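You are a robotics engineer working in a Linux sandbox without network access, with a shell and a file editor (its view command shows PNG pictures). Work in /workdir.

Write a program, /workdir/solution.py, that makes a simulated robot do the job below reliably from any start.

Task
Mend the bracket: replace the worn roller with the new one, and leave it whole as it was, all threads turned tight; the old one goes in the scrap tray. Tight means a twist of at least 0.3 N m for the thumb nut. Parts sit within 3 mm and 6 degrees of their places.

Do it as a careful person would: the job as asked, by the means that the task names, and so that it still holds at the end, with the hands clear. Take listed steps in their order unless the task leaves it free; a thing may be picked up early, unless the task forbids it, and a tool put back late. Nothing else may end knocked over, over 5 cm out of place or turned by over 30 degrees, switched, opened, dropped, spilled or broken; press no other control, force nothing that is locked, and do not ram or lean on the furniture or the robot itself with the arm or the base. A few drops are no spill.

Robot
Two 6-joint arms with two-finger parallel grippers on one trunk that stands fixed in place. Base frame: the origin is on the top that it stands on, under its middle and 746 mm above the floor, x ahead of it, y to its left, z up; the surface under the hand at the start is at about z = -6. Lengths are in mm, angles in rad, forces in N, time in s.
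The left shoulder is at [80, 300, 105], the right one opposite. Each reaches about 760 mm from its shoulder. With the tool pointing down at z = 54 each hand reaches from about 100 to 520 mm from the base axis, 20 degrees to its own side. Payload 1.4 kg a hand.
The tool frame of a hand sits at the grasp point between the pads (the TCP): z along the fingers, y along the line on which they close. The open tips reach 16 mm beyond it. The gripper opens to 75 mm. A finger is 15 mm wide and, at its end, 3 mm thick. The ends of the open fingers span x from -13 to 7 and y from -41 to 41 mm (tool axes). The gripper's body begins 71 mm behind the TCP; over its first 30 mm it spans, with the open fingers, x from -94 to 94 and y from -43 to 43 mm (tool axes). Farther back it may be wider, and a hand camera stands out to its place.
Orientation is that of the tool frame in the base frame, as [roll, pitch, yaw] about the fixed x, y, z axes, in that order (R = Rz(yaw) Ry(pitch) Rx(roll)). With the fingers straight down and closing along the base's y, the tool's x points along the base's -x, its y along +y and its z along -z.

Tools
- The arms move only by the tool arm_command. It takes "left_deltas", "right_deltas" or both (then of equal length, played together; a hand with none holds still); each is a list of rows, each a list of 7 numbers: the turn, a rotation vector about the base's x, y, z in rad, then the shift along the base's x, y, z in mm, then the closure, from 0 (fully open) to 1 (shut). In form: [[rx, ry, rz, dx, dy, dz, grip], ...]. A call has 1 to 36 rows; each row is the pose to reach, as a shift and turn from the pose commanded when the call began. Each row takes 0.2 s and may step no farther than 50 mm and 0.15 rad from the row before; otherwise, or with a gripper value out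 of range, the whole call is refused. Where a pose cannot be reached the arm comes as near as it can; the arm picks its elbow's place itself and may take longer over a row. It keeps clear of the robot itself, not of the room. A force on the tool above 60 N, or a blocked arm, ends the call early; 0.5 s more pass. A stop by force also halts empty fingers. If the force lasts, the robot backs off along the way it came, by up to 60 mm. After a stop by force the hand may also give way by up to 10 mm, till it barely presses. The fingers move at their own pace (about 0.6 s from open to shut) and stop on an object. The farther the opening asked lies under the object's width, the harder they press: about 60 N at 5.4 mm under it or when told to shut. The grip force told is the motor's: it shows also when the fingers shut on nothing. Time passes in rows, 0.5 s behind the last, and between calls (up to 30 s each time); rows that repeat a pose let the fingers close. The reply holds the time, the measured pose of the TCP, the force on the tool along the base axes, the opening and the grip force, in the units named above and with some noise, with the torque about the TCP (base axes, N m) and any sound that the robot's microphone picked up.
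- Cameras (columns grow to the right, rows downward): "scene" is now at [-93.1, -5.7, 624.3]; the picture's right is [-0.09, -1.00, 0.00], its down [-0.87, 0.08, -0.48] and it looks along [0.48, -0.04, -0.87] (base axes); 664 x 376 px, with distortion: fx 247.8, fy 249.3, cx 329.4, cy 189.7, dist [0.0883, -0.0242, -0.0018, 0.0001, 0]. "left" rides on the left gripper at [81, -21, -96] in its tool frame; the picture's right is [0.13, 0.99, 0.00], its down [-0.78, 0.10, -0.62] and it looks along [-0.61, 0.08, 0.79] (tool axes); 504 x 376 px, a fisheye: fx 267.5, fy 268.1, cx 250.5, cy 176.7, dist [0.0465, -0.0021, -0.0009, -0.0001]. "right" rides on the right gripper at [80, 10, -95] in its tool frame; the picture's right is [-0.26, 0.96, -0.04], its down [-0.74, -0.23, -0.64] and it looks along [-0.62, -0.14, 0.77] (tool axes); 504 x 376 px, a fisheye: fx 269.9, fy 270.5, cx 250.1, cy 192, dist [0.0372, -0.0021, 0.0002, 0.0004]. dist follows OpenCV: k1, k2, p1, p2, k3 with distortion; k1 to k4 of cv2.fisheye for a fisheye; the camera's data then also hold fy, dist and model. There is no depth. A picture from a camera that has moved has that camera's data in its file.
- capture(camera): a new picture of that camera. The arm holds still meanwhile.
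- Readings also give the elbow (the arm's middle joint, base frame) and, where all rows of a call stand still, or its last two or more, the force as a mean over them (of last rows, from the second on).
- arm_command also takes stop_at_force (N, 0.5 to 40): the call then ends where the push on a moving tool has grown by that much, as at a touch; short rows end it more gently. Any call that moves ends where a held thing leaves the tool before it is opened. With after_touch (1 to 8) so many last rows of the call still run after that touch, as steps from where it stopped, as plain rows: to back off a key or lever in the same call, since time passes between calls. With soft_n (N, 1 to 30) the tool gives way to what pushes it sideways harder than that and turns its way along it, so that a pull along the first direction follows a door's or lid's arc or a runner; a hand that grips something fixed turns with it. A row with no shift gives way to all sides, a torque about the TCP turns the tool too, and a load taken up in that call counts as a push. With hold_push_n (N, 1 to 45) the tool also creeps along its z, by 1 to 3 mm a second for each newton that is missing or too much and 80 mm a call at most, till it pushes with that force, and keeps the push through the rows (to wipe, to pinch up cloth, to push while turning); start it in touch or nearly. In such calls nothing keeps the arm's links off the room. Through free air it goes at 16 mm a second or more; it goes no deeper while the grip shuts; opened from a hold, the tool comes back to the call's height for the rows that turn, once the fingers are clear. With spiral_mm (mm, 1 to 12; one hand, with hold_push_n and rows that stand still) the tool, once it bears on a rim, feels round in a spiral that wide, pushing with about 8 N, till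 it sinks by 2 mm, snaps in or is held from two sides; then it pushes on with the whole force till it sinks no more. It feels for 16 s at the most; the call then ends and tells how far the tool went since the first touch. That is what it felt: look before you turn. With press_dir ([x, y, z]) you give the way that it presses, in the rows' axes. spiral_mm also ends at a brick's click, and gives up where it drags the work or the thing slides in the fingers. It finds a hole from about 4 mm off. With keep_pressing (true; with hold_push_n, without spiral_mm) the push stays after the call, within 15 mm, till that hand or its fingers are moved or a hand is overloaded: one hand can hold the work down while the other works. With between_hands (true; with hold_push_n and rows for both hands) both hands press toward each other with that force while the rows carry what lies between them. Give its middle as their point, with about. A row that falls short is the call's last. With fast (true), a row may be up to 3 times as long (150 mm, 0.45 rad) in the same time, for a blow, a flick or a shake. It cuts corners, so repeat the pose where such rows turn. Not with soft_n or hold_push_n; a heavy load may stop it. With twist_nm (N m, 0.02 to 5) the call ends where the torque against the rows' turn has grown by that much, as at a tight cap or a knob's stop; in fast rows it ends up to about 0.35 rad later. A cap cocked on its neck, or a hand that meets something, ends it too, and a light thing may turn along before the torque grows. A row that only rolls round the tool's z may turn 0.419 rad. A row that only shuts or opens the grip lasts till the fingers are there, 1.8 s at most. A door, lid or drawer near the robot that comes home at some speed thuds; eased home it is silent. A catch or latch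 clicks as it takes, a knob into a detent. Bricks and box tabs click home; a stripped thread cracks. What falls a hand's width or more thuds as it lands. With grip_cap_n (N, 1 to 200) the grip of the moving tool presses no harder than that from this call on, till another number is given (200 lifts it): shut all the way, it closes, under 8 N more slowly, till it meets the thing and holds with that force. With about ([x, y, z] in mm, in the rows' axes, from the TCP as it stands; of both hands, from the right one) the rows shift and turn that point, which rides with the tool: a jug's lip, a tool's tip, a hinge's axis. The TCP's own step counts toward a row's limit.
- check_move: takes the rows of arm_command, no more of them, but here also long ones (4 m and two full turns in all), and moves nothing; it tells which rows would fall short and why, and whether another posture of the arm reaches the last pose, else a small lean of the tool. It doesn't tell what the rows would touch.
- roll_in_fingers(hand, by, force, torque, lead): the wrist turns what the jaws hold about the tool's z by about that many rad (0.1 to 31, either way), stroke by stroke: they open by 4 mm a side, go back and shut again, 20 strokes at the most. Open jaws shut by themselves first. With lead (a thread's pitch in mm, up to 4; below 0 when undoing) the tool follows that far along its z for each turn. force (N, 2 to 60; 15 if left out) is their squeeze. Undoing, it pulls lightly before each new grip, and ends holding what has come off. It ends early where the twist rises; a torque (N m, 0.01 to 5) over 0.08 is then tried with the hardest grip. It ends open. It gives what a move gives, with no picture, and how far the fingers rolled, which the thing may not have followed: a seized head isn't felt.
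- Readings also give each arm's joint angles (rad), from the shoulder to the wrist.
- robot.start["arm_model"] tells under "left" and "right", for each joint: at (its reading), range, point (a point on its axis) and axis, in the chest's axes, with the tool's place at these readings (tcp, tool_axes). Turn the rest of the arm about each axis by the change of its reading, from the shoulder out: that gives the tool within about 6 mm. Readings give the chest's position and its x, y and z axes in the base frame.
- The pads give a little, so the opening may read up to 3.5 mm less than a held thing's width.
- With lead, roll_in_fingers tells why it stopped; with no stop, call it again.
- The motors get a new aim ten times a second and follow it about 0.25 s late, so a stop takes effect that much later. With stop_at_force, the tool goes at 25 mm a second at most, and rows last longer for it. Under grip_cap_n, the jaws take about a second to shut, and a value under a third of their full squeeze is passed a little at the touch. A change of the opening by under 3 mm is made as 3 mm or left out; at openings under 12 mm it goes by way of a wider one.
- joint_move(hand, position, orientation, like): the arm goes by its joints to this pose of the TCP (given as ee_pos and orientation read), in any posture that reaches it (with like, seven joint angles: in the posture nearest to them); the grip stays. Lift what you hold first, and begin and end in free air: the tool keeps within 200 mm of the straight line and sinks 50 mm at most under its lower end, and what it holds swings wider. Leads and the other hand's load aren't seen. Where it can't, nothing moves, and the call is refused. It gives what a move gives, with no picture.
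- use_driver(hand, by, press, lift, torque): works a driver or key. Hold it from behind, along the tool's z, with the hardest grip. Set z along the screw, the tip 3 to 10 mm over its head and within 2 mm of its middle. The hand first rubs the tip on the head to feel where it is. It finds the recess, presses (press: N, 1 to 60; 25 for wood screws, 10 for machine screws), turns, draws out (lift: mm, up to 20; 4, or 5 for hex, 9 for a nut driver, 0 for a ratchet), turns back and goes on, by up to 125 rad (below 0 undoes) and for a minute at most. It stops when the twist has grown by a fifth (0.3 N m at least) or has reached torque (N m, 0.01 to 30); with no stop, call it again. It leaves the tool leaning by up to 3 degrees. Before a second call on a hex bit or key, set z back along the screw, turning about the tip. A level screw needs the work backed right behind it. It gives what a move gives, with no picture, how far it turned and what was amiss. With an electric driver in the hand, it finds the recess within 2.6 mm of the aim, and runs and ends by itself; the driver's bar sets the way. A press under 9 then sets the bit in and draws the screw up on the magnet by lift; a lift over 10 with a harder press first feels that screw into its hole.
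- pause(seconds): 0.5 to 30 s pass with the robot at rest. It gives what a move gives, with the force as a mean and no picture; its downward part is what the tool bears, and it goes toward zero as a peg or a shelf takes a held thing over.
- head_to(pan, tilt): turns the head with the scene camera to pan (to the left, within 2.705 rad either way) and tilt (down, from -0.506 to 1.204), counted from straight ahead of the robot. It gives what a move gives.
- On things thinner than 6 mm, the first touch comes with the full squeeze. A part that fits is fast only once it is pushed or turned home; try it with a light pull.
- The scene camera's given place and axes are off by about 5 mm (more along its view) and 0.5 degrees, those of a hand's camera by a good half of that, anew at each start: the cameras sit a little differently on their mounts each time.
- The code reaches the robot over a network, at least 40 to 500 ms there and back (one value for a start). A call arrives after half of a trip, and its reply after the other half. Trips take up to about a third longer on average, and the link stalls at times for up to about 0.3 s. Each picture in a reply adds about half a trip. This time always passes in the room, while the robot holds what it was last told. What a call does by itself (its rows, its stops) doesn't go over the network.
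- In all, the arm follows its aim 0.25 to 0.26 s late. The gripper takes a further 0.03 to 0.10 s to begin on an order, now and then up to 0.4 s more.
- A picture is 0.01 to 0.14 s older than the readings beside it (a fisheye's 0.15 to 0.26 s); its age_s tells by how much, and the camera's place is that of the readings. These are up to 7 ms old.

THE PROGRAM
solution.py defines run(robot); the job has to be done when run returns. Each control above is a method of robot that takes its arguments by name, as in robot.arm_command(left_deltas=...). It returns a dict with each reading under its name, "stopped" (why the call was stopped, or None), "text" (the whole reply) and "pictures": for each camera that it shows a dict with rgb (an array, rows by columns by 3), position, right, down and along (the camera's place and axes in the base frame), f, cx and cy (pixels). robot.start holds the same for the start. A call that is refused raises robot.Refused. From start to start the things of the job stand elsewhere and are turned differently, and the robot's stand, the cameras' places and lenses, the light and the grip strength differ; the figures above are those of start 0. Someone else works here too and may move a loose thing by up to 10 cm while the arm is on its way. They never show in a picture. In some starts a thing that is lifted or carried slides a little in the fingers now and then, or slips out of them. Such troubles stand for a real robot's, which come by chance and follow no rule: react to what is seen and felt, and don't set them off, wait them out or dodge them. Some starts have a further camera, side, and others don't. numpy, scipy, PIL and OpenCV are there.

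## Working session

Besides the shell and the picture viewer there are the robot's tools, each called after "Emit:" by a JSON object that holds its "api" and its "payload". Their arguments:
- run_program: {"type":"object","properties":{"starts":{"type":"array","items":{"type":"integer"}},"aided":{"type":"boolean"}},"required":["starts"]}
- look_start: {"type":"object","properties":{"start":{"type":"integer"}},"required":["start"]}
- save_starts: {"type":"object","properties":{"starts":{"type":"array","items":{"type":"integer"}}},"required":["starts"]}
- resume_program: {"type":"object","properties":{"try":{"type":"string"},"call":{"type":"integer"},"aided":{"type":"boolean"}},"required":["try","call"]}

Start 0 reads:
time: 0.0
left_ee_pos: [398.2, 296.4, 112.8]
left_orientation: [-3.138, -0.019, 3.14]
left_ft_force: [-1.0, -1.0, 0.5]
left_torque: [0.01, 0.02, 0.02]
left_opening: 75.0
left_grip_force: 0.1
left_joint angles: [0.009, 0.449, 0.0, 1.325, 1.386, 1.567, 0.005]
left_elbow: [194.1, 299.1, 343.0]
right_ee_pos: [397.7, -297.0, 120.0]
right_orientation: [3.138, -0.033, 3.14]
right_ft_force: [-0.5, -0.1, 0.6]
right_torque: [-0.01, 0.01, 0.01]
right_opening: 75.0
right_grip_force: 0.1
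right_joint angles: [0.007, 0.463, 0.0, 1.279, 1.431, 1.567, 0.007]
right_elbow: [198.0, -299.0, 341.2]
chest position: [0.1, 0.1, 104.9]
chest axes: [[1.0, 0.0, 0.0], [0.0, 1.0, 0.0], [0.0, 0.0, 1.0]]
head pan, tilt: [-0.086, 1.065]
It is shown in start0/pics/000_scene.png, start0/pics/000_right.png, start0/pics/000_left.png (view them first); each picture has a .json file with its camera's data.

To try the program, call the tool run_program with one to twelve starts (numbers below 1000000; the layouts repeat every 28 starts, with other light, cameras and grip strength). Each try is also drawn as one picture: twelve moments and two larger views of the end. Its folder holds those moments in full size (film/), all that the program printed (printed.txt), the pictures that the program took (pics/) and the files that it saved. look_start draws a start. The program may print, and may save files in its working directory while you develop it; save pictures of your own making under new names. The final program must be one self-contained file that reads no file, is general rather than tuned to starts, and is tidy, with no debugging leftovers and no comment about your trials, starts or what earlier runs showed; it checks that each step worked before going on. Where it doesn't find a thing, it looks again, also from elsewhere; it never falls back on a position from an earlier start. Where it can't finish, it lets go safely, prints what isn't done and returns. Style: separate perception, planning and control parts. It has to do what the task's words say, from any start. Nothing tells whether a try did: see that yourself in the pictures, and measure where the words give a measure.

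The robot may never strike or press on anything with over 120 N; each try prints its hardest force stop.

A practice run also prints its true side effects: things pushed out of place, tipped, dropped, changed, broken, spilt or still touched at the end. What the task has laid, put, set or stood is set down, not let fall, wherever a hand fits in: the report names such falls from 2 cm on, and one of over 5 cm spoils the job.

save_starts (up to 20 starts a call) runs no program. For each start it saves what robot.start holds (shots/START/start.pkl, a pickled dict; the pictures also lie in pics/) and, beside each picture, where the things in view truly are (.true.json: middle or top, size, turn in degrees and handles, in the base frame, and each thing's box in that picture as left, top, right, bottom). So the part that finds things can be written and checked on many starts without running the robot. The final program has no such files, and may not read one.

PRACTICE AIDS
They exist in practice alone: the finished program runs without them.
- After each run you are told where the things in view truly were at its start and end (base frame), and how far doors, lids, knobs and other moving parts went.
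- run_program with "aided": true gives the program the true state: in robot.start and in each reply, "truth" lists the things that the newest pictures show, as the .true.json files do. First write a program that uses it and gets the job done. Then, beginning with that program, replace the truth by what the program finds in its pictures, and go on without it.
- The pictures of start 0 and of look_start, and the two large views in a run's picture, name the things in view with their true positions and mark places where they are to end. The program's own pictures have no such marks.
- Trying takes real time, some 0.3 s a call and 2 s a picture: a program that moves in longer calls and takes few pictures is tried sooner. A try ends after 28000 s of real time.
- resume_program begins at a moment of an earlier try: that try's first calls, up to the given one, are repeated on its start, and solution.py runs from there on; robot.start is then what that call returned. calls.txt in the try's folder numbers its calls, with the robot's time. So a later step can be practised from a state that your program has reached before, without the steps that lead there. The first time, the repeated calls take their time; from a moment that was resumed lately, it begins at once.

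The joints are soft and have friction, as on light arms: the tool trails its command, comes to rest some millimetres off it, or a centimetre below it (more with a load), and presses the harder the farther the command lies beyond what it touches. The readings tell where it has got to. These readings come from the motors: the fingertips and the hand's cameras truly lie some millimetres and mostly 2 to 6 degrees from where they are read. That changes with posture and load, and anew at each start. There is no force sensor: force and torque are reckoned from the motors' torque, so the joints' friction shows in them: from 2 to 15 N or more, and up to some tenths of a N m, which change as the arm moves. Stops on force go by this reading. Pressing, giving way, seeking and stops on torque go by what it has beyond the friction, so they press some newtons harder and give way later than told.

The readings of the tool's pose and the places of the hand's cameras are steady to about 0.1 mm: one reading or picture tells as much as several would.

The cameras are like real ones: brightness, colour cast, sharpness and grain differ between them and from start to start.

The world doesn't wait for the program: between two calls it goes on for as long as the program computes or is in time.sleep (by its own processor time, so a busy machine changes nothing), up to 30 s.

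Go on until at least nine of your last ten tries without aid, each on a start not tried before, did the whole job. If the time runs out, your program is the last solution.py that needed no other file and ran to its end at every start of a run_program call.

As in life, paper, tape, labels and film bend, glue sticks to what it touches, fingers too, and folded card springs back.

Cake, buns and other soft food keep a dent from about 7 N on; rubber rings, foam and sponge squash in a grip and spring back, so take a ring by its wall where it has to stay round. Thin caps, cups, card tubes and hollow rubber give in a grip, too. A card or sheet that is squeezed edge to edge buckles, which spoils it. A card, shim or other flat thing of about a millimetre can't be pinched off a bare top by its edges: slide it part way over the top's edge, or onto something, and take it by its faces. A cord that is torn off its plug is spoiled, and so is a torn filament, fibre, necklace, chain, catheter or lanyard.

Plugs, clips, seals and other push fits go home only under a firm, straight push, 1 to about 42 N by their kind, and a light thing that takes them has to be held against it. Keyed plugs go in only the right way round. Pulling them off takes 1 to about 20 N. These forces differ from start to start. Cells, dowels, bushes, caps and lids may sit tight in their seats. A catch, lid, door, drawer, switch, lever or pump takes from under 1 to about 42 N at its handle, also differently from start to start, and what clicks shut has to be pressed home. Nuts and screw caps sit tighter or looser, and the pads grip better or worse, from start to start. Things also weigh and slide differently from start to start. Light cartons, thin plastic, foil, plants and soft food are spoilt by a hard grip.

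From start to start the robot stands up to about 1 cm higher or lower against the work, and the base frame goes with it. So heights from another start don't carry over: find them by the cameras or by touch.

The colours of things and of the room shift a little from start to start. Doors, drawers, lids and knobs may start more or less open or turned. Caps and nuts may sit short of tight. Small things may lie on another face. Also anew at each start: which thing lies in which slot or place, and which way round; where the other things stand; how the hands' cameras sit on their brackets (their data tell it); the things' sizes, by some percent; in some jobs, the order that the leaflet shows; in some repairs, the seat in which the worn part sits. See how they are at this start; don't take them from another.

```bash
cd /workdir; ls -laR . | head -50; cat start0/pics/*.json; nproc; free -g; python3 -V
```

```text
.:
total 16
drwxr-xr-x  4 agent agent 4096 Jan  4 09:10 .
drwxr-xr-x 22 root  root  4096 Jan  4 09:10 ..
drwxr-xr-x  2 agent agent 4096 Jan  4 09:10 pics
drwxr-xr-x  3 agent agent 4096 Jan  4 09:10 start0

./pics:
total 8
drwxr-xr-x 2 agent agent 4096 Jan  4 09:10 .
drwxr-xr-x 4 agent agent 4096 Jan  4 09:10 ..

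./start0:
total 12
drwxr-xr-x 3 agent agent 4096 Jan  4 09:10 .
drwxr-xr-x 4 agent agent 4096 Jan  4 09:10 ..
drwxr-xr-x 2 agent agent 4096 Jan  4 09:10 pics

./start0/pics:
total 792
drwxr-xr-x 2 agent agent   4096 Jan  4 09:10 .
drwxr-xr-x 3 agent agent   4096 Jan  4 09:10 ..
-rw-r--r-- 1 agent agent    274 Jan  1  1970 000_left.json
-rw-r--r-- 1 agent agent 210059 Jan  1  1970 000_left.png
-rw-r--r-- 1 agent agent    273 Jan  1  1970 000_right.json
-rw-r--r-- 1 agent agent 253134 Jan  1  1970 000_right.png
-rw-r--r-- 1 agent agent    274 Jan  1  1970 000_scene.json
-rw-r--r-- 1 agent agent 320517 Jan  1  1970 000_scene.png
{"position": [319.1, 274.7, 210.2], "right": [-0.1301, 0.9915, -0.0018], "down": [0.7929, 0.1051, 0.6002], "along": [0.5953, 0.0766, -0.7998], "f": 267.5, "cx": 250.5, "cy": 176.7, "fy": 268.1, "dist": [0.0465, -0.0021, -0.0009, -0.0001], "model": "fisheye", "age_s": 0.171}{"position": [320.6, -286.1, 216.8], "right": [0.2647, 0.9637, 0.0332], "down": [0.7577, -0.2292, 0.6111], "along": [0.5965, -0.1365, -0.7909], "f": 269.9, "cx": 250.1, "cy": 192.0, "fy": 270.5, "dist": [0.0372, -0.0021, 0.0002, 0.0004], "model": "fisheye", "age_s": 0.243}{"position": [-93.1, -5.7, 624.3], "right": [-0.0859, -0.9963, 0.0], "down": [-0.8715, 0.0751, -0.4846], "along": [0.4828, -0.0416, -0.8747], "f": 247.8, "cx": 329.4, "cy": 189.7, "fy": 249.3, "dist": [0.0883, -0.0242, -0.0018, 0.0001, 0], "model": "radial", "age_s": 0.025}2
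               total        used        free      shared  buff/cache   available
Mem:               3           0           3           0           0           3
Swap:              0           0           0
Python 3.13.15
```

View /workdir/start0/pics/000_scene.png

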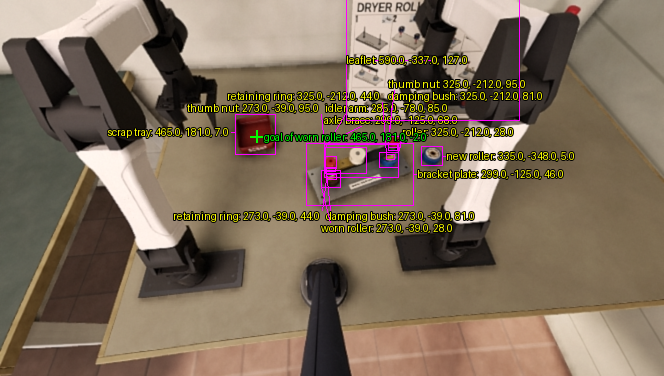

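View /workdir/start0/pics/000_right.png

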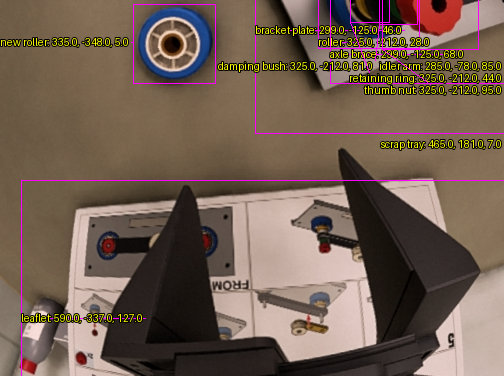

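View /workdir/start0/pics/000_left.png

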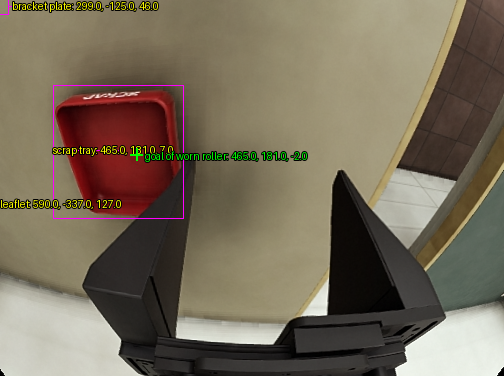

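Emit:
{"api": "save_starts", "payload": {"starts": [0,1,2,3,4,5,6,7,8,9,10,11,12,13,14,15,16,17,18,19]}}

```text
shots/0: start.pkl, pics/000_scene.true.json, pics/000_right.true.json, pics/000_left.true.json
shots/1: start.pkl, pics/000_scene.true.json, pics/000_right.true.json, pics/000_left.true.json, pics/000_side.true.json
shots/2: start.pkl, pics/000_scene.true.json, pics/000_right.true.json, pics/000_left.true.json, pics/000_side.true.json
shots/3: start.pkl, pics/000_scene.true.json, pics/000_right.true.json, pics/000_left.true.json, pics/000_side.true.json
shots/4: start.pkl, pics/000_scene.true.json, pics/000_right.true.json, pics/000_left.true.json, pics/000_side.true.json
shots/5: start.pkl, pics/000_scene.true.json, pics/000_right.true.json, pics/000_left.true.json, pics/000_side.true.json
shots/6: start.pkl, pics/000_scene.true.json, pics/000_right.true.json, pics/000_left.true.json
shots/7: start.pkl, pics/000_scene.true.json, pics/000_right.true.json, pics/000_left.true.json, pics/000_side.true.json
shots/8: start.pkl, pics/000_scene.true.json, pics/000_right.true.json, pics/000_left.true.json
shots/9: start.pkl, pics/000_scene.true.json, pics/000_right.true.json, pics/000_left.true.json, pics/000_side.true.json
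shots/10: start.pkl, pics/000_scene.true.json, pics/000_right.true.json, pics/000_left.true.json, pics/000_side.true.json
shots/11: start.pkl, pics/000_scene.true.json, pics/000_right.true.json, pics/000_left.true.json, pics/000_side.true.json
shots/12: start.pkl, pics/000_scene.true.json, pics/000_right.true.json, pics/000_left.true.json
shots/13: start.pkl, pics/000_scene.true.json, pics/000_right.true.json, pics/000_left.true.json
shots/14: start.pkl, pics/000_scene.true.json, pics/000_right.true.json, pics/000_left.true.json, pics/000_side.true.json
shots/15: start.pkl, pics/000_scene.true.json, pics/000_right.true.json, pics/000_left.true.json, pics/000_side.true.json
shots/16: start.pkl, pics/000_scene.true.json, pics/000_right.true.json, pics/000_left.true.json
shots/17: start.pkl, pics/000_scene.true.json, pics/000_right.true.json, pics/000_left.true.json, pics/000_side.true.json
shots/18: start.pkl, pics/000_scene.true.json, pics/000_right.true.json, pics/000_left.true.json, pics/000_side.true.json
shots/19: start.pkl, pics/000_scene.true.json, pics/000_right.true.json, pics/000_left.true.json, pics/000_side.true.json
```

Emit:
{"api": "save_starts", "payload": {"starts": [20,21,22,23,24,25,26,27]}}

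```text
shots/20: start.pkl, pics/000_scene.true.json, pics/000_right.true.json, pics/000_left.true.json
shots/21: start.pkl, pics/000_scene.true.json, pics/000_right.true.json, pics/000_left.true.json, pics/000_side.true.json
shots/22: start.pkl, pics/000_scene.true.json, pics/000_right.true.json, pics/000_left.true.json, pics/000_side.true.json
shots/23: start.pkl, pics/000_scene.true.json, pics/000_right.true.json, pics/000_left.true.json, pics/000_side.true.json
shots/24: start.pkl, pics/000_scene.true.json, pics/000_right.true.json, pics/000_left.true.json
shots/25: start.pkl, pics/000_scene.true.json, pics/000_right.true.json, pics/000_left.true.json
shots/26: start.pkl, pics/000_scene.true.json, pics/000_right.true.json, pics/000_left.true.json
shots/27: start.pkl, pics/000_scene.true.json, pics/000_right.true.json, pics/000_left.true.json, pics/000_side.true.json
```

```bash
cd /workdir; ls -R shots/0 shots/1; cat shots/0/pics/000_scene.true.json; echo; python3 -c "
import pickle
d=pickle.load(open('shots/1/start.pkl','rb'))
for k,v in d.items():
    if k=='pictures':
        for c,p in v.items():
            print(c,{a:(b if a!='rgb' else b.shape) for a,b in p.items()})
    else: print(k,v)
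"; pip list 2>/dev/null; which gcc g++ cc clang
```

```text
shots/0:
pics
start.pkl

shots/0/pics:
000_left.json
000_left.png
000_left.true.json
000_right.json
000_right.png
000_right.true.json
000_scene.json
000_scene.png
000_scene.true.json

shots/1:
pics
start.pkl

shots/1/pics:
000_left.json
000_left.png
000_left.true.json
000_right.json
000_right.png
000_right.true.json
000_scene.json
000_scene.png
000_scene.true.json
000_side.json
000_side.png
000_side.true.json
{"time_s": 0.0, "things": [{"name": "bracket plate", "centre": [299.0, -125.0, 46.0], "size": [285.0, 114.0, 104.0], "yaw": -73.0, "tilt": 0, "foot_top_z": [-6.0, 97.0], "box": [306, 143, 413, 205]}, {"name": "new roller", "centre": [335.0, -348.0, 5.0], "size": [53.0, 53.0, 23.0], "yaw": 165.0, "tilt": 0, "foot_top_z": [-6.0, 16.0], "box": [421, 146, 442, 165]}, {"name": "roller", "centre": [325.0, -212.0, 28.0], "size": [53.0, 53.0, 23.0], "yaw": -73.0, "tilt": 0, "foot_top_z": [16.0, 39.0], "box": [379, 152, 398, 167]}, {"name": "axle brace", "centre": [299.0, -125.0, 68.0], "size": [212.0, 28.0, 17.0], "yaw": -73.0, "tilt": 0, "foot_top_z": [59.0, 77.0], "box": [324, 144, 398, 177]}, {"name": "idler arm", "centre": [285.0, -78.0, 85.0], "size": [108.0, 40.0, 32.0], "yaw": -73.0, "tilt": 0, "foot_top_z": [69.0, 101.0], "box": [325, 147, 366, 173]}, {"name": "damping bush", "centre": [273.0, -39.0, 81.0], "size": [22.0, 22.0, 9.0], "yaw": -73.0, "tilt": 0, "foot_top_z": [76.0, 85.0], "box": [326, 167, 335, 171]}, {"name": "damping bush", "centre": [325.0, -212.0, 81.0], "size": [22.0, 22.0, 9.0], "yaw": -73.0, "tilt": 0, "foot_top_z": [77.0, 85.0], "box": [388, 144, 397, 150]}, {"name": "retaining ring", "centre": [273.0, -39.0, 44.0], "size": [28.0, 28.0, 8.0], "yaw": -73.0, "tilt": 0, "foot_top_z": [40.0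, 47.0], "box": [326, 174, 336, 179]}, {"name": "retaining ring", "centre": [325.0, -212.0, 44.0], "size": [28.0, 28.0, 8.0], "yaw": -73.0, "tilt": 0, "foot_top_z": [40.0, 47.0], "box": [386, 154, 394, 159]}, {"name": "thumb nut", "centre": [273.0, -39.0, 95.0], "size": [29.0, 29.0, 19.0], "yaw": 109.0, "tilt": 0, "foot_top_z": [85.0, 104.0], "box": [325, 156, 336, 168]}, {"name": "thumb nut", "centre": [325.0, -212.0, 95.0], "size": [29.0, 29.0, 19.0], "yaw": -145.0, "tilt": 0, "foot_top_z": [86.0, 105.0], "box": [388, 136, 400, 147]}, {"name": "worn roller", "centre": [273.0, -39.0, 28.0], "size": [53.0, 53.0, 23.0], "yaw": -73.0, "tilt": 0, "foot_top_z": [16.0, 39.0], "box": [321, 170, 340, 187]}, {"name": "scrap", "top": [465.0, 181.0, -2.0], "size": [101.0, 118.0], "yaw": -81.0}, {"name": "scrap tray", "centre": [465.0, 181.0, 7.0], "size": [107.0, 123.0, 27.0], "yaw": -81.0, "tilt": 0, "foot_top_z": [-6.0, 21.0], "box": [235, 114, 275, 154]}, {"name": "leaflet", "centre": [590.0, -337.0, 127.0], "size": [423.0, 194.0, 267.0], "yaw": -95.0, "tilt": 0, "foot_top_z": [-6.0, 261.0], "box": [346, -5, 519, 120]}]}
stopped None
text time: 0.0
left_ee_pos: [397.0, 296.2, 110.4]
left_orientation: [-3.136, -0.025, 3.139]
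left_ft_force: [0.0, -0.1, 0.2]
left_torque: [0.02, -0.02, 0.0]
left_opening: 75.0
left_grip_force: 0.1
left_joint angles: [0.007, 0.45, 0.0, 1.333, 1.382, 1.566, 0.005]
left_elbow: [195.0, 298.9, 343.0]
right_ee_pos: [397.8, -297.1, 118.1]
right_orientation: [3.138, -0.033, 3.141]
right_ft_force: [1.0, -0.1, -0.8]
right_torque: [0.03, 0.03, 0.02]
right_opening: 75.0
right_grip_force: 0.0
right_joint angles: [0.005, 0.463, 0.0, 1.285, 1.426, 1.567, 0.007]
right_elbow: [197.9, -298.9, 341.0]
chest position: [0.0, 0.1, 105.1]
chest axes: [[1.0, 0.0, 0.0], [0.0, 1.0, 0.0], [0.0, 0.0, 1.0]]
head pan, tilt: [0.147, 0.922]
time 0.0
left_ee_pos [397.0, 296.2, 110.4]
left_orientation [-3.136, -0.025, 3.139]
left_ft_force [0.0, -0.1, 0.2]
left_torque [0.02, -0.02, 0.0]
left_opening 75.0
left_grip_force 0.1
left_joint angles [0.007, 0.45, 0.0, 1.333, 1.382, 1.566, 0.005]
left_elbow [195.0, 298.9, 343.0]
right_ee_pos [397.8, -297.1, 118.1]
right_orientation [3.138, -0.033, 3.141]
right_ft_force [1.0, -0.1, -0.8]
right_torque [0.03, 0.03, 0.02]
right_opening 75.0
right_grip_force 0.0
right_joint angles [0.005, 0.463, 0.0, 1.285, 1.426, 1.567, 0.007]
right_elbow [197.9, -298.9, 341.0]
chest position [0.0, 0.1, 105.1]
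chest axes [[1.0, 0.0, 0.0], [0.0, 1.0, 0.0], [0.0, 0.0, 1.0]]
head pan, tilt [0.147, 0.922]
scene {'position': array([-84.4,  11.2, 634.6]), 'right': array([ 0.1465, -0.9892,  0.    ]), 'down': array([-0.7882, -0.1167, -0.6042]), 'along': array([ 0.5977,  0.0885, -0.7968]), 'f': 228.2, 'cx': 330.7, 'cy': 182.3, 'fy': 227.9, 'dist': array([ 0.0789, -0.0169, -0.0007,  0.0009,  0.    ]), 'model': 'radial', 'age_s': 0.096, 'rgb': (376, 664, 3)}
right {'position': array([ 317. , -284.6,  219.6]), 'right': array([1.298e-01, 9.916e-01, 3.000e-04]), 'down': array([ 0.756 , -0.0992,  0.647 ]), 'along': array([ 0.6416, -0.0837, -0.7625]), 'f': 274.4, 'cx': 261.7, 'cy': 188.0, 'fy': 274.9, 'dist': array([ 0.0204,  0.0043,  0.0011, -0.0001]), 'model': 'fisheye', 'age_s': 0.24, 'rgb': (376, 504, 3)}
left {'position': array([316.7, 284.9, 209.9]), 'right': array([-0.1697,  0.9851, -0.0286]), 'down': array([0.8084, 0.1557, 0.5677]), 'along': array([ 0.5637,  0.0733, -0.8227]), 'f': 261.9, 'cx': 244.2, 'cy': 189.6, 'fy': 262.4, 'dist': array([-0.0196, -0.0054,  0.0021, -0.0003]), 'model': 'fisheye', 'age_s': 0.224, 'rgb': (376, 504, 3)}
side {'position': array([ 387. , 1879. ,  786.6]), 'right': array([-0.9992,  0.0402,  0.    ]), 'down': array([ 0.0134,  0.3319, -0.9432]), 'along': array([-0.038 , -0.9425, -0.3322]), 'f': 769.3, 'cx': 448.0, 'cy': 280.0, 'age_s': 0.079, 'rgb': (560, 896, 3)}
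arm_model {'left': {'at': [0.00768, 0.4496, 0.00017, 1.33396, 1.38195, 1.56504, 0.00576], 'range': [[-2.58309, 3.01942], [-1.53589, 2.05949], [0.0, 0.0], [0.03491, 3.05433], [-1.53589, 1.53589], [0.03491, 3.10669], [-2.05949, 2.05949]], 'point': [[60.0, 300.0, -40.9], [80.0, 299.8, 0.0], [80.0, 299.8, 0.0], [194.7, 298.9, 237.8], [446.9, 297.0, 244.7], [484.6, 296.8, 169.8], [444.3, 296.9, 135.4]], 'axis': [[0.0, 0.0, -1.0], [0.0076, 1.0, 0.0], [0.0, 0.0, 0.0], [0.0076, 1.0, 0.0], [0.0076, 1.0, 0.0], [0.9997, -0.0076, -0.024], [0.0241, 0.0056, 0.9997]], 'slides': [False, False, False, False, False, False, False], 'tcp': [397.1, 296.2, 5.5], 'tool_axes': [[-0.9997, 0.002, 0.024], [0.0018, 1.0, -0.0057], [-0.0241, -0.0056, -0.9997]]}, 'right': {'at': [0.00611, 0.46321, 0.0, 1.28509, 1.42576, 1.56783, 0.00698], 'range': [[-2.58309, 3.01942], [-1.53589, 2.05949], [0.0, 0.0], [0.03491, 3.05433], [-1.53589, 1.53589], [0.03491, 3.10669], [-2.05949, 2.05949]], 'point': [[60.0, -300.0, -40.9], [80.0, -299.9, 0.0], [80.0, -299.9, 0.0], [198.0, -299.1, 236.2], [449.7, -297.6, 252.0], [486.8, -297.4, 176.7], [446.2, -297.5, 142.7]], 'axis': [[0.0, 0.0, 1.0], [-0.0061, 1.0, 0.0], [0.0, 0.0, 0.0], [-0.0061, 1.0, 0.0], [-0.0061, 1.0, 0.0], [-0.9995, -0.0061, 0.0325], [-0.0325, 0.0027, -0.9995]], 'slides': [False, False, False, False, False, False, False], 'tcp': [397.9, -297.1, 13.2], 'tool_axes': [[-0.9995, 0.0008, 0.0325], [0.0009, 1.0, 0.0027], [-0.0325, 0.0027, -0.9995]]}}which: no gcc in (/usr/local/sbin:/usr/local/bin:/usr/sbin:/usr/bin:/sbin:/bin)
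which: no g++ in (/usr/local/sbin:/usr/local/bin:/usr/sbin:/usr/bin:/sbin:/bin)
which: no cc in (/usr/local/sbin:/usr/local/bin:/usr/sbin:/usr/bin:/sbin:/bin)
which: no clang in (/usr/local/sbin:/usr/local/bin:/usr/sbin:/usr/bin:/sbin:/bin)
```

```bash
cd /workdir; python3 -c "
import importlib.metadata as m
for d in m.distributions(): print(d.metadata['Name'], d.version)
"; mkdir -p tools view; cat > tools/sheet.py <<'EOF'
import cv2, numpy as np, sys
def sheet(paths, cols, out, scale=1.0, labels=None):
    ims=[cv2.imread(p) if isinstance(p,str) else p for p in paths]
    h=max(i.shape[0] for i in ims); w=max(i.shape[1] for i in ims)
    rows=(len(ims)+cols-1)//cols
    H,W=int(h*scale),int(w*scale)
    S=np.zeros((rows*H,cols*W,3),np.uint8)
    for k,i in enumerate(ims):
        i=cv2.resize(i,(int(i.shape[1]*scale),int(i.shape[0]*scale)),interpolation=cv2.INTER_CUBIC if scale>1 else cv2.INTER_AREA)
        if labels is not None: cv2.putText(i,str(labels[k]),(3,14),0,0.5,(0,255,255),1)
        S[(k//cols)*H:(k//cols)*H+i.shape[0],(k%cols)*W:(k%cols)*W+i.shape[1]]=i
    cv2.imwrite(out,S)
if __name__=='__main__':
    import os
    sheet(sys.argv[4:],int(sys.argv[2]),sys.argv[1],float(sys.argv[3]),[os.path.basename(p) for p in sys.argv[4:]])
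EOF
python3 - <<'EOF'
import sys; sys.path.insert(0,'tools')
from sheet import sheet
sheet([f'shots/{i}/pics/000_scene.png' for i in range(0,12)],3,'view/s0.png',1.0,list(range(12)))
sheet([f'shots/{i}/pics/000_scene.png' for i in range(12,28)],4,'view/s1.png',0.75,list(range(12,28)))
import json,glob
for i in range(28):
    T={}
    for f in glob.glob(f'shots/{i}/pics/*.true.json'):
        for t in json.load(open(f))['things']:
            T[(t['name'],tuple(t.get('centre',t.get('top'))))]=t
    s=f'{i:2d} '
    for n in ['bracket plate','worn roller','new roller','scrap tray','leaflet']:
        for (k,c),t in T.items():
            if k==n: s+=f"{n[:6]} {[int(x) for x in c]} "+(f"y{t['yaw']:.0f} " if n in('bracket plate','leaflet') else '')+(f"{[int(x) for x in t['size']]} " if n in ('bracket plate','new roller') else '')+(f"t{t['tilt']} " if n=='new roller' else '')
    s+=str([(k,[int(x) for x in c]) for (k,c) in T if k not in ['bracket plate','worn roller','new roller','scrap tray','leaflet','roller','axle brace','idler arm','damping bush','retaining ring','thumb nut','scrap']])
    print(s)
EOF
```

```text
opencv-python-headless 4.12.0.88
PyOpenGL 3.1.10
scipy 1.16.1
pillow 12.3.0
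fsspec 2024.12.0
numpy 2.3.5
absl-py 2.2.2
glfw 2.10.0
mujoco 3.10.0
etils 1.12.0
typing_extensions 4.15.0
importlib_resources 6.4.4
zipp 3.21.0
 0 bracke [299, -125, 46] y-73 [285, 114, 104] worn r [273, -39, 28] new ro [335, -348, 5] [53, 53, 23] t0 scrap  [465, 181, 7] leafle [590, -337, 127] y-95 []
 1 bracke [321, -100, 49] y-62 [279, 112, 102] worn r [279, -21, 31] new ro [439, -414, 9] [52, 52, 22] t0 scrap  [508, 250, 11] leafle [692, -180, 139] y-86 [('nylon spacer', [362, -178, 56])]
 2 bracke [199, -149, 48] y-71 [278, 111, 101] worn r [170, -66, 31] new ro [486, -287, 8] [52, 52, 22] t0 scrap  [384, 288, 11] leafle [572, -8, 129] y-81 []
 3 bracke [349, -181, 47] y-37 [287, 115, 105] worn r [276, -126, 29] new ro [448, -408, 6] [54, 54, 23] t0 scrap  [454, 196, 9] leafle [663, -222, 121] y-75 [('nylon spacer', [276, -126, 54]), ('nylon spacer', [421, -236, 54])]
 4 bracke [274, -145, 51] y-50 [285, 114, 104] worn r [216, -75, 33] new ro [273, -332, 10] [53, 53, 23] t0 scrap  [452, 222, 13] leafle [634, -85, 128] y-90 []
 5 bracke [421, -146, 48] y-46 [291, 117, 106] worn r [357, -79, 30] new ro [481, -370, 7] [54, 54, 23] t0 scrap  [448, 337, 9] [('nylon spacer', [357, -79, 56]), ('nylon spacer', [485, -213, 56])]
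 6 bracke [249, -76, 49] y-46 [288, 115, 105] worn r [186, -10, 31] new ro [287, -438, 8] [54, 54, 23] t0 scrap  [392, 272, 10] leafle [649, -234, 132] y-81 [('nylon spacer', [312, -142, 57]), ('drum belt box', [715, -553, 29])]
 7 bracke [361, -207, 49] y-103 [288, 115, 105] worn r [381, -118, 31] new ro [277, -486, 8] [54, 54, 23] t0 scrap  [493, 143, 11] leafle [642, -199, 122] y-93 []
 8 bracke [389, -139, 45] y-93 [279, 112, 102] worn r [393, -50, 27] new ro [463, -453, 5] [52, 52, 22] t0 scrap  [502, 270, 9] leafle [642, -49, 127] y-99 [('drum belt box', [677, -576, 24])]
 9 bracke [383, -80, 54] y-80 [300, 120, 109] worn r [368, 13, 36] new ro [352, -424, 12] [56, 56, 24] t0 scrap  [494, 228, 14] leafle [709, -84, 137] y-75 [('nylon spacer', [399, -174, 62])]
10 bracke [427, -210, 50] y-76 [278, 111, 101] worn r [406, -125, 33] new ro [251, -198, 10] [52, 52, 22] t0 scrap  [459, 283, 13] [('nylon spacer', [406, -125, 57]), ('nylon spacer', [447, -296, 57])]
11 bracke [381, -95, 50] y-69 [290, 116, 106] worn r [347, -9, 32] new ro [253, -230, 9] [54, 54, 23] t0 scrap  [413, 247, 11] leafle [688, -18, 128] y-79 [('nylon spacer', [414, -181, 58])]
12 bracke [330, -195, 47] y-71 [289, 115, 105] worn r [300, -108, 29] new ro [348, -445, 6] [54, 54, 23] t0 scrap  [476, 155, 9] leafle [635, -314, 127] y-104 []
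13 bracke [365, -240, 44] y-142 [294, 117, 107] worn r [439, -183, 26] new ro [220, -209, 3] [55, 55, 23] t0 scrap  [542, 174, 4] leafle [642, -228, 134] y-105 [('drum belt box', [569, -694, 31])]
14 bracke [419, -121, 43] y-51 [278, 111, 101] worn r [364, -52, 26] new ro [299, -294, 4] [52, 52, 22] t0 scrap  [277, 208, 6] [('nylon spacer', [364, -52, 51]), ('nylon spacer', [474, -190, 51])]
15 bracke [249, -73, 46] y-145 [282, 113, 103] worn r [322, -22, 29] new ro [323, -541, 6] [53, 53, 23] t0 scrap  [392, 258, 9] leafle [596, -214, 125] y-83 [('drum belt box', [728, -522, 38])]
16 bracke [333, -116, 48] y-162 [279, 111, 101] worn r [417, -89, 31] new ro [289, -514, 9] [52, 52, 22] t0 scrap  [469, 156, 10] [('nylon spacer', [417, -89, 55]), ('nylon spacer', [249, -142, 55])]
17 bracke [254, -55, 45] y-28 [283, 113, 103] worn r [175, -14, 28] new ro [369, -222, 5] [53, 53, 23] t0 scrap  [490, 247, 7] leafle [594, -79, 120] y-94 [('nylon spacer', [333, -97, 53])]
18 bracke [391, -235, 50] y-61 [299, 120, 109] worn r [344, -152, 32] new ro [692, -365, 8] [56, 56, 24] t0 scrap  [235, 182, 10] leafle [541, 32, 133] y-33 [('nylon spacer', [344, -152, 58])]
19 bracke [320, -123, 48] y-80 [283, 113, 103] worn r [304, -34, 31] new ro [404, -357, 8] [53, 53, 23] t0 scrap  [483, 239, 10] leafle [662, -284, 126] y-84 [('nylon spacer', [304, -34, 56])]
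20 bracke [416, -154, 50] y-109 [280, 112, 102] worn r [444, -70, 33] new ro [493, -460, 10] [52, 52, 22] t0 scrap  [519, 198, 14] leafle [679, -181, 136] y-90 []
21 bracke [375, -153, 49] y-121 [282, 113, 103] worn r [420, -76, 31] new ro [144, -389, 8] [53, 53, 23] t0 scrap  [497, 273, 11] leafle [641, -82, 129] y-101 [('drum belt box', [538, -596, 26])]
22 bracke [339, -129, 47] y-44 [297, 119, 108] worn r [272, -64, 29] new ro [684, -276, 5] [55, 55, 24] t0 scrap  [285, 239, 7] leafle [571, 16, 131] y-59 [('nylon spacer', [407, -194, 55])]
23 bracke [415, 70, 50] y-110 [291, 116, 106] worn r [447, 157, 32] new ro [554, -207, 9] [54, 54, 23] t0 scrap  [426, 345, 11] leafle [749, -103, 121] y-82 [('nylon spacer', [447, 157, 58])]
24 bracke [359, -154, 47] y-78 [294, 118, 107] worn r [340, -63, 29] new ro [264, -501, 5] [55, 55, 24] t0 scrap  [541, 185, 7] leafle [638, -336, 120] y-108 []
25 bracke [276, -200, 45] y-79 [286, 115, 104] worn r [259, -111, 27] new ro [384, -472, 4] [53, 53, 23] t0 scrap  [532, 156, 7] leafle [666, -280, 119] y-98 []
26 bracke [378, -214, 44] y-73 [297, 119, 108] worn r [351, -124, 26] new ro [457, -506, 2] [55, 55, 24] t0 scrap  [430, 245, 4] leafle [597, -112, 119] y-90 []
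27 bracke [414, -67, 43] y-58 [289, 116, 105] worn r [366, 11, 25] new ro [412, -454, 2] [54, 54, 23] t0 scrap  [467, 175, 5] leafle [713, -107, 130] y-74 [('nylon spacer', [462, -145, 51])]
```

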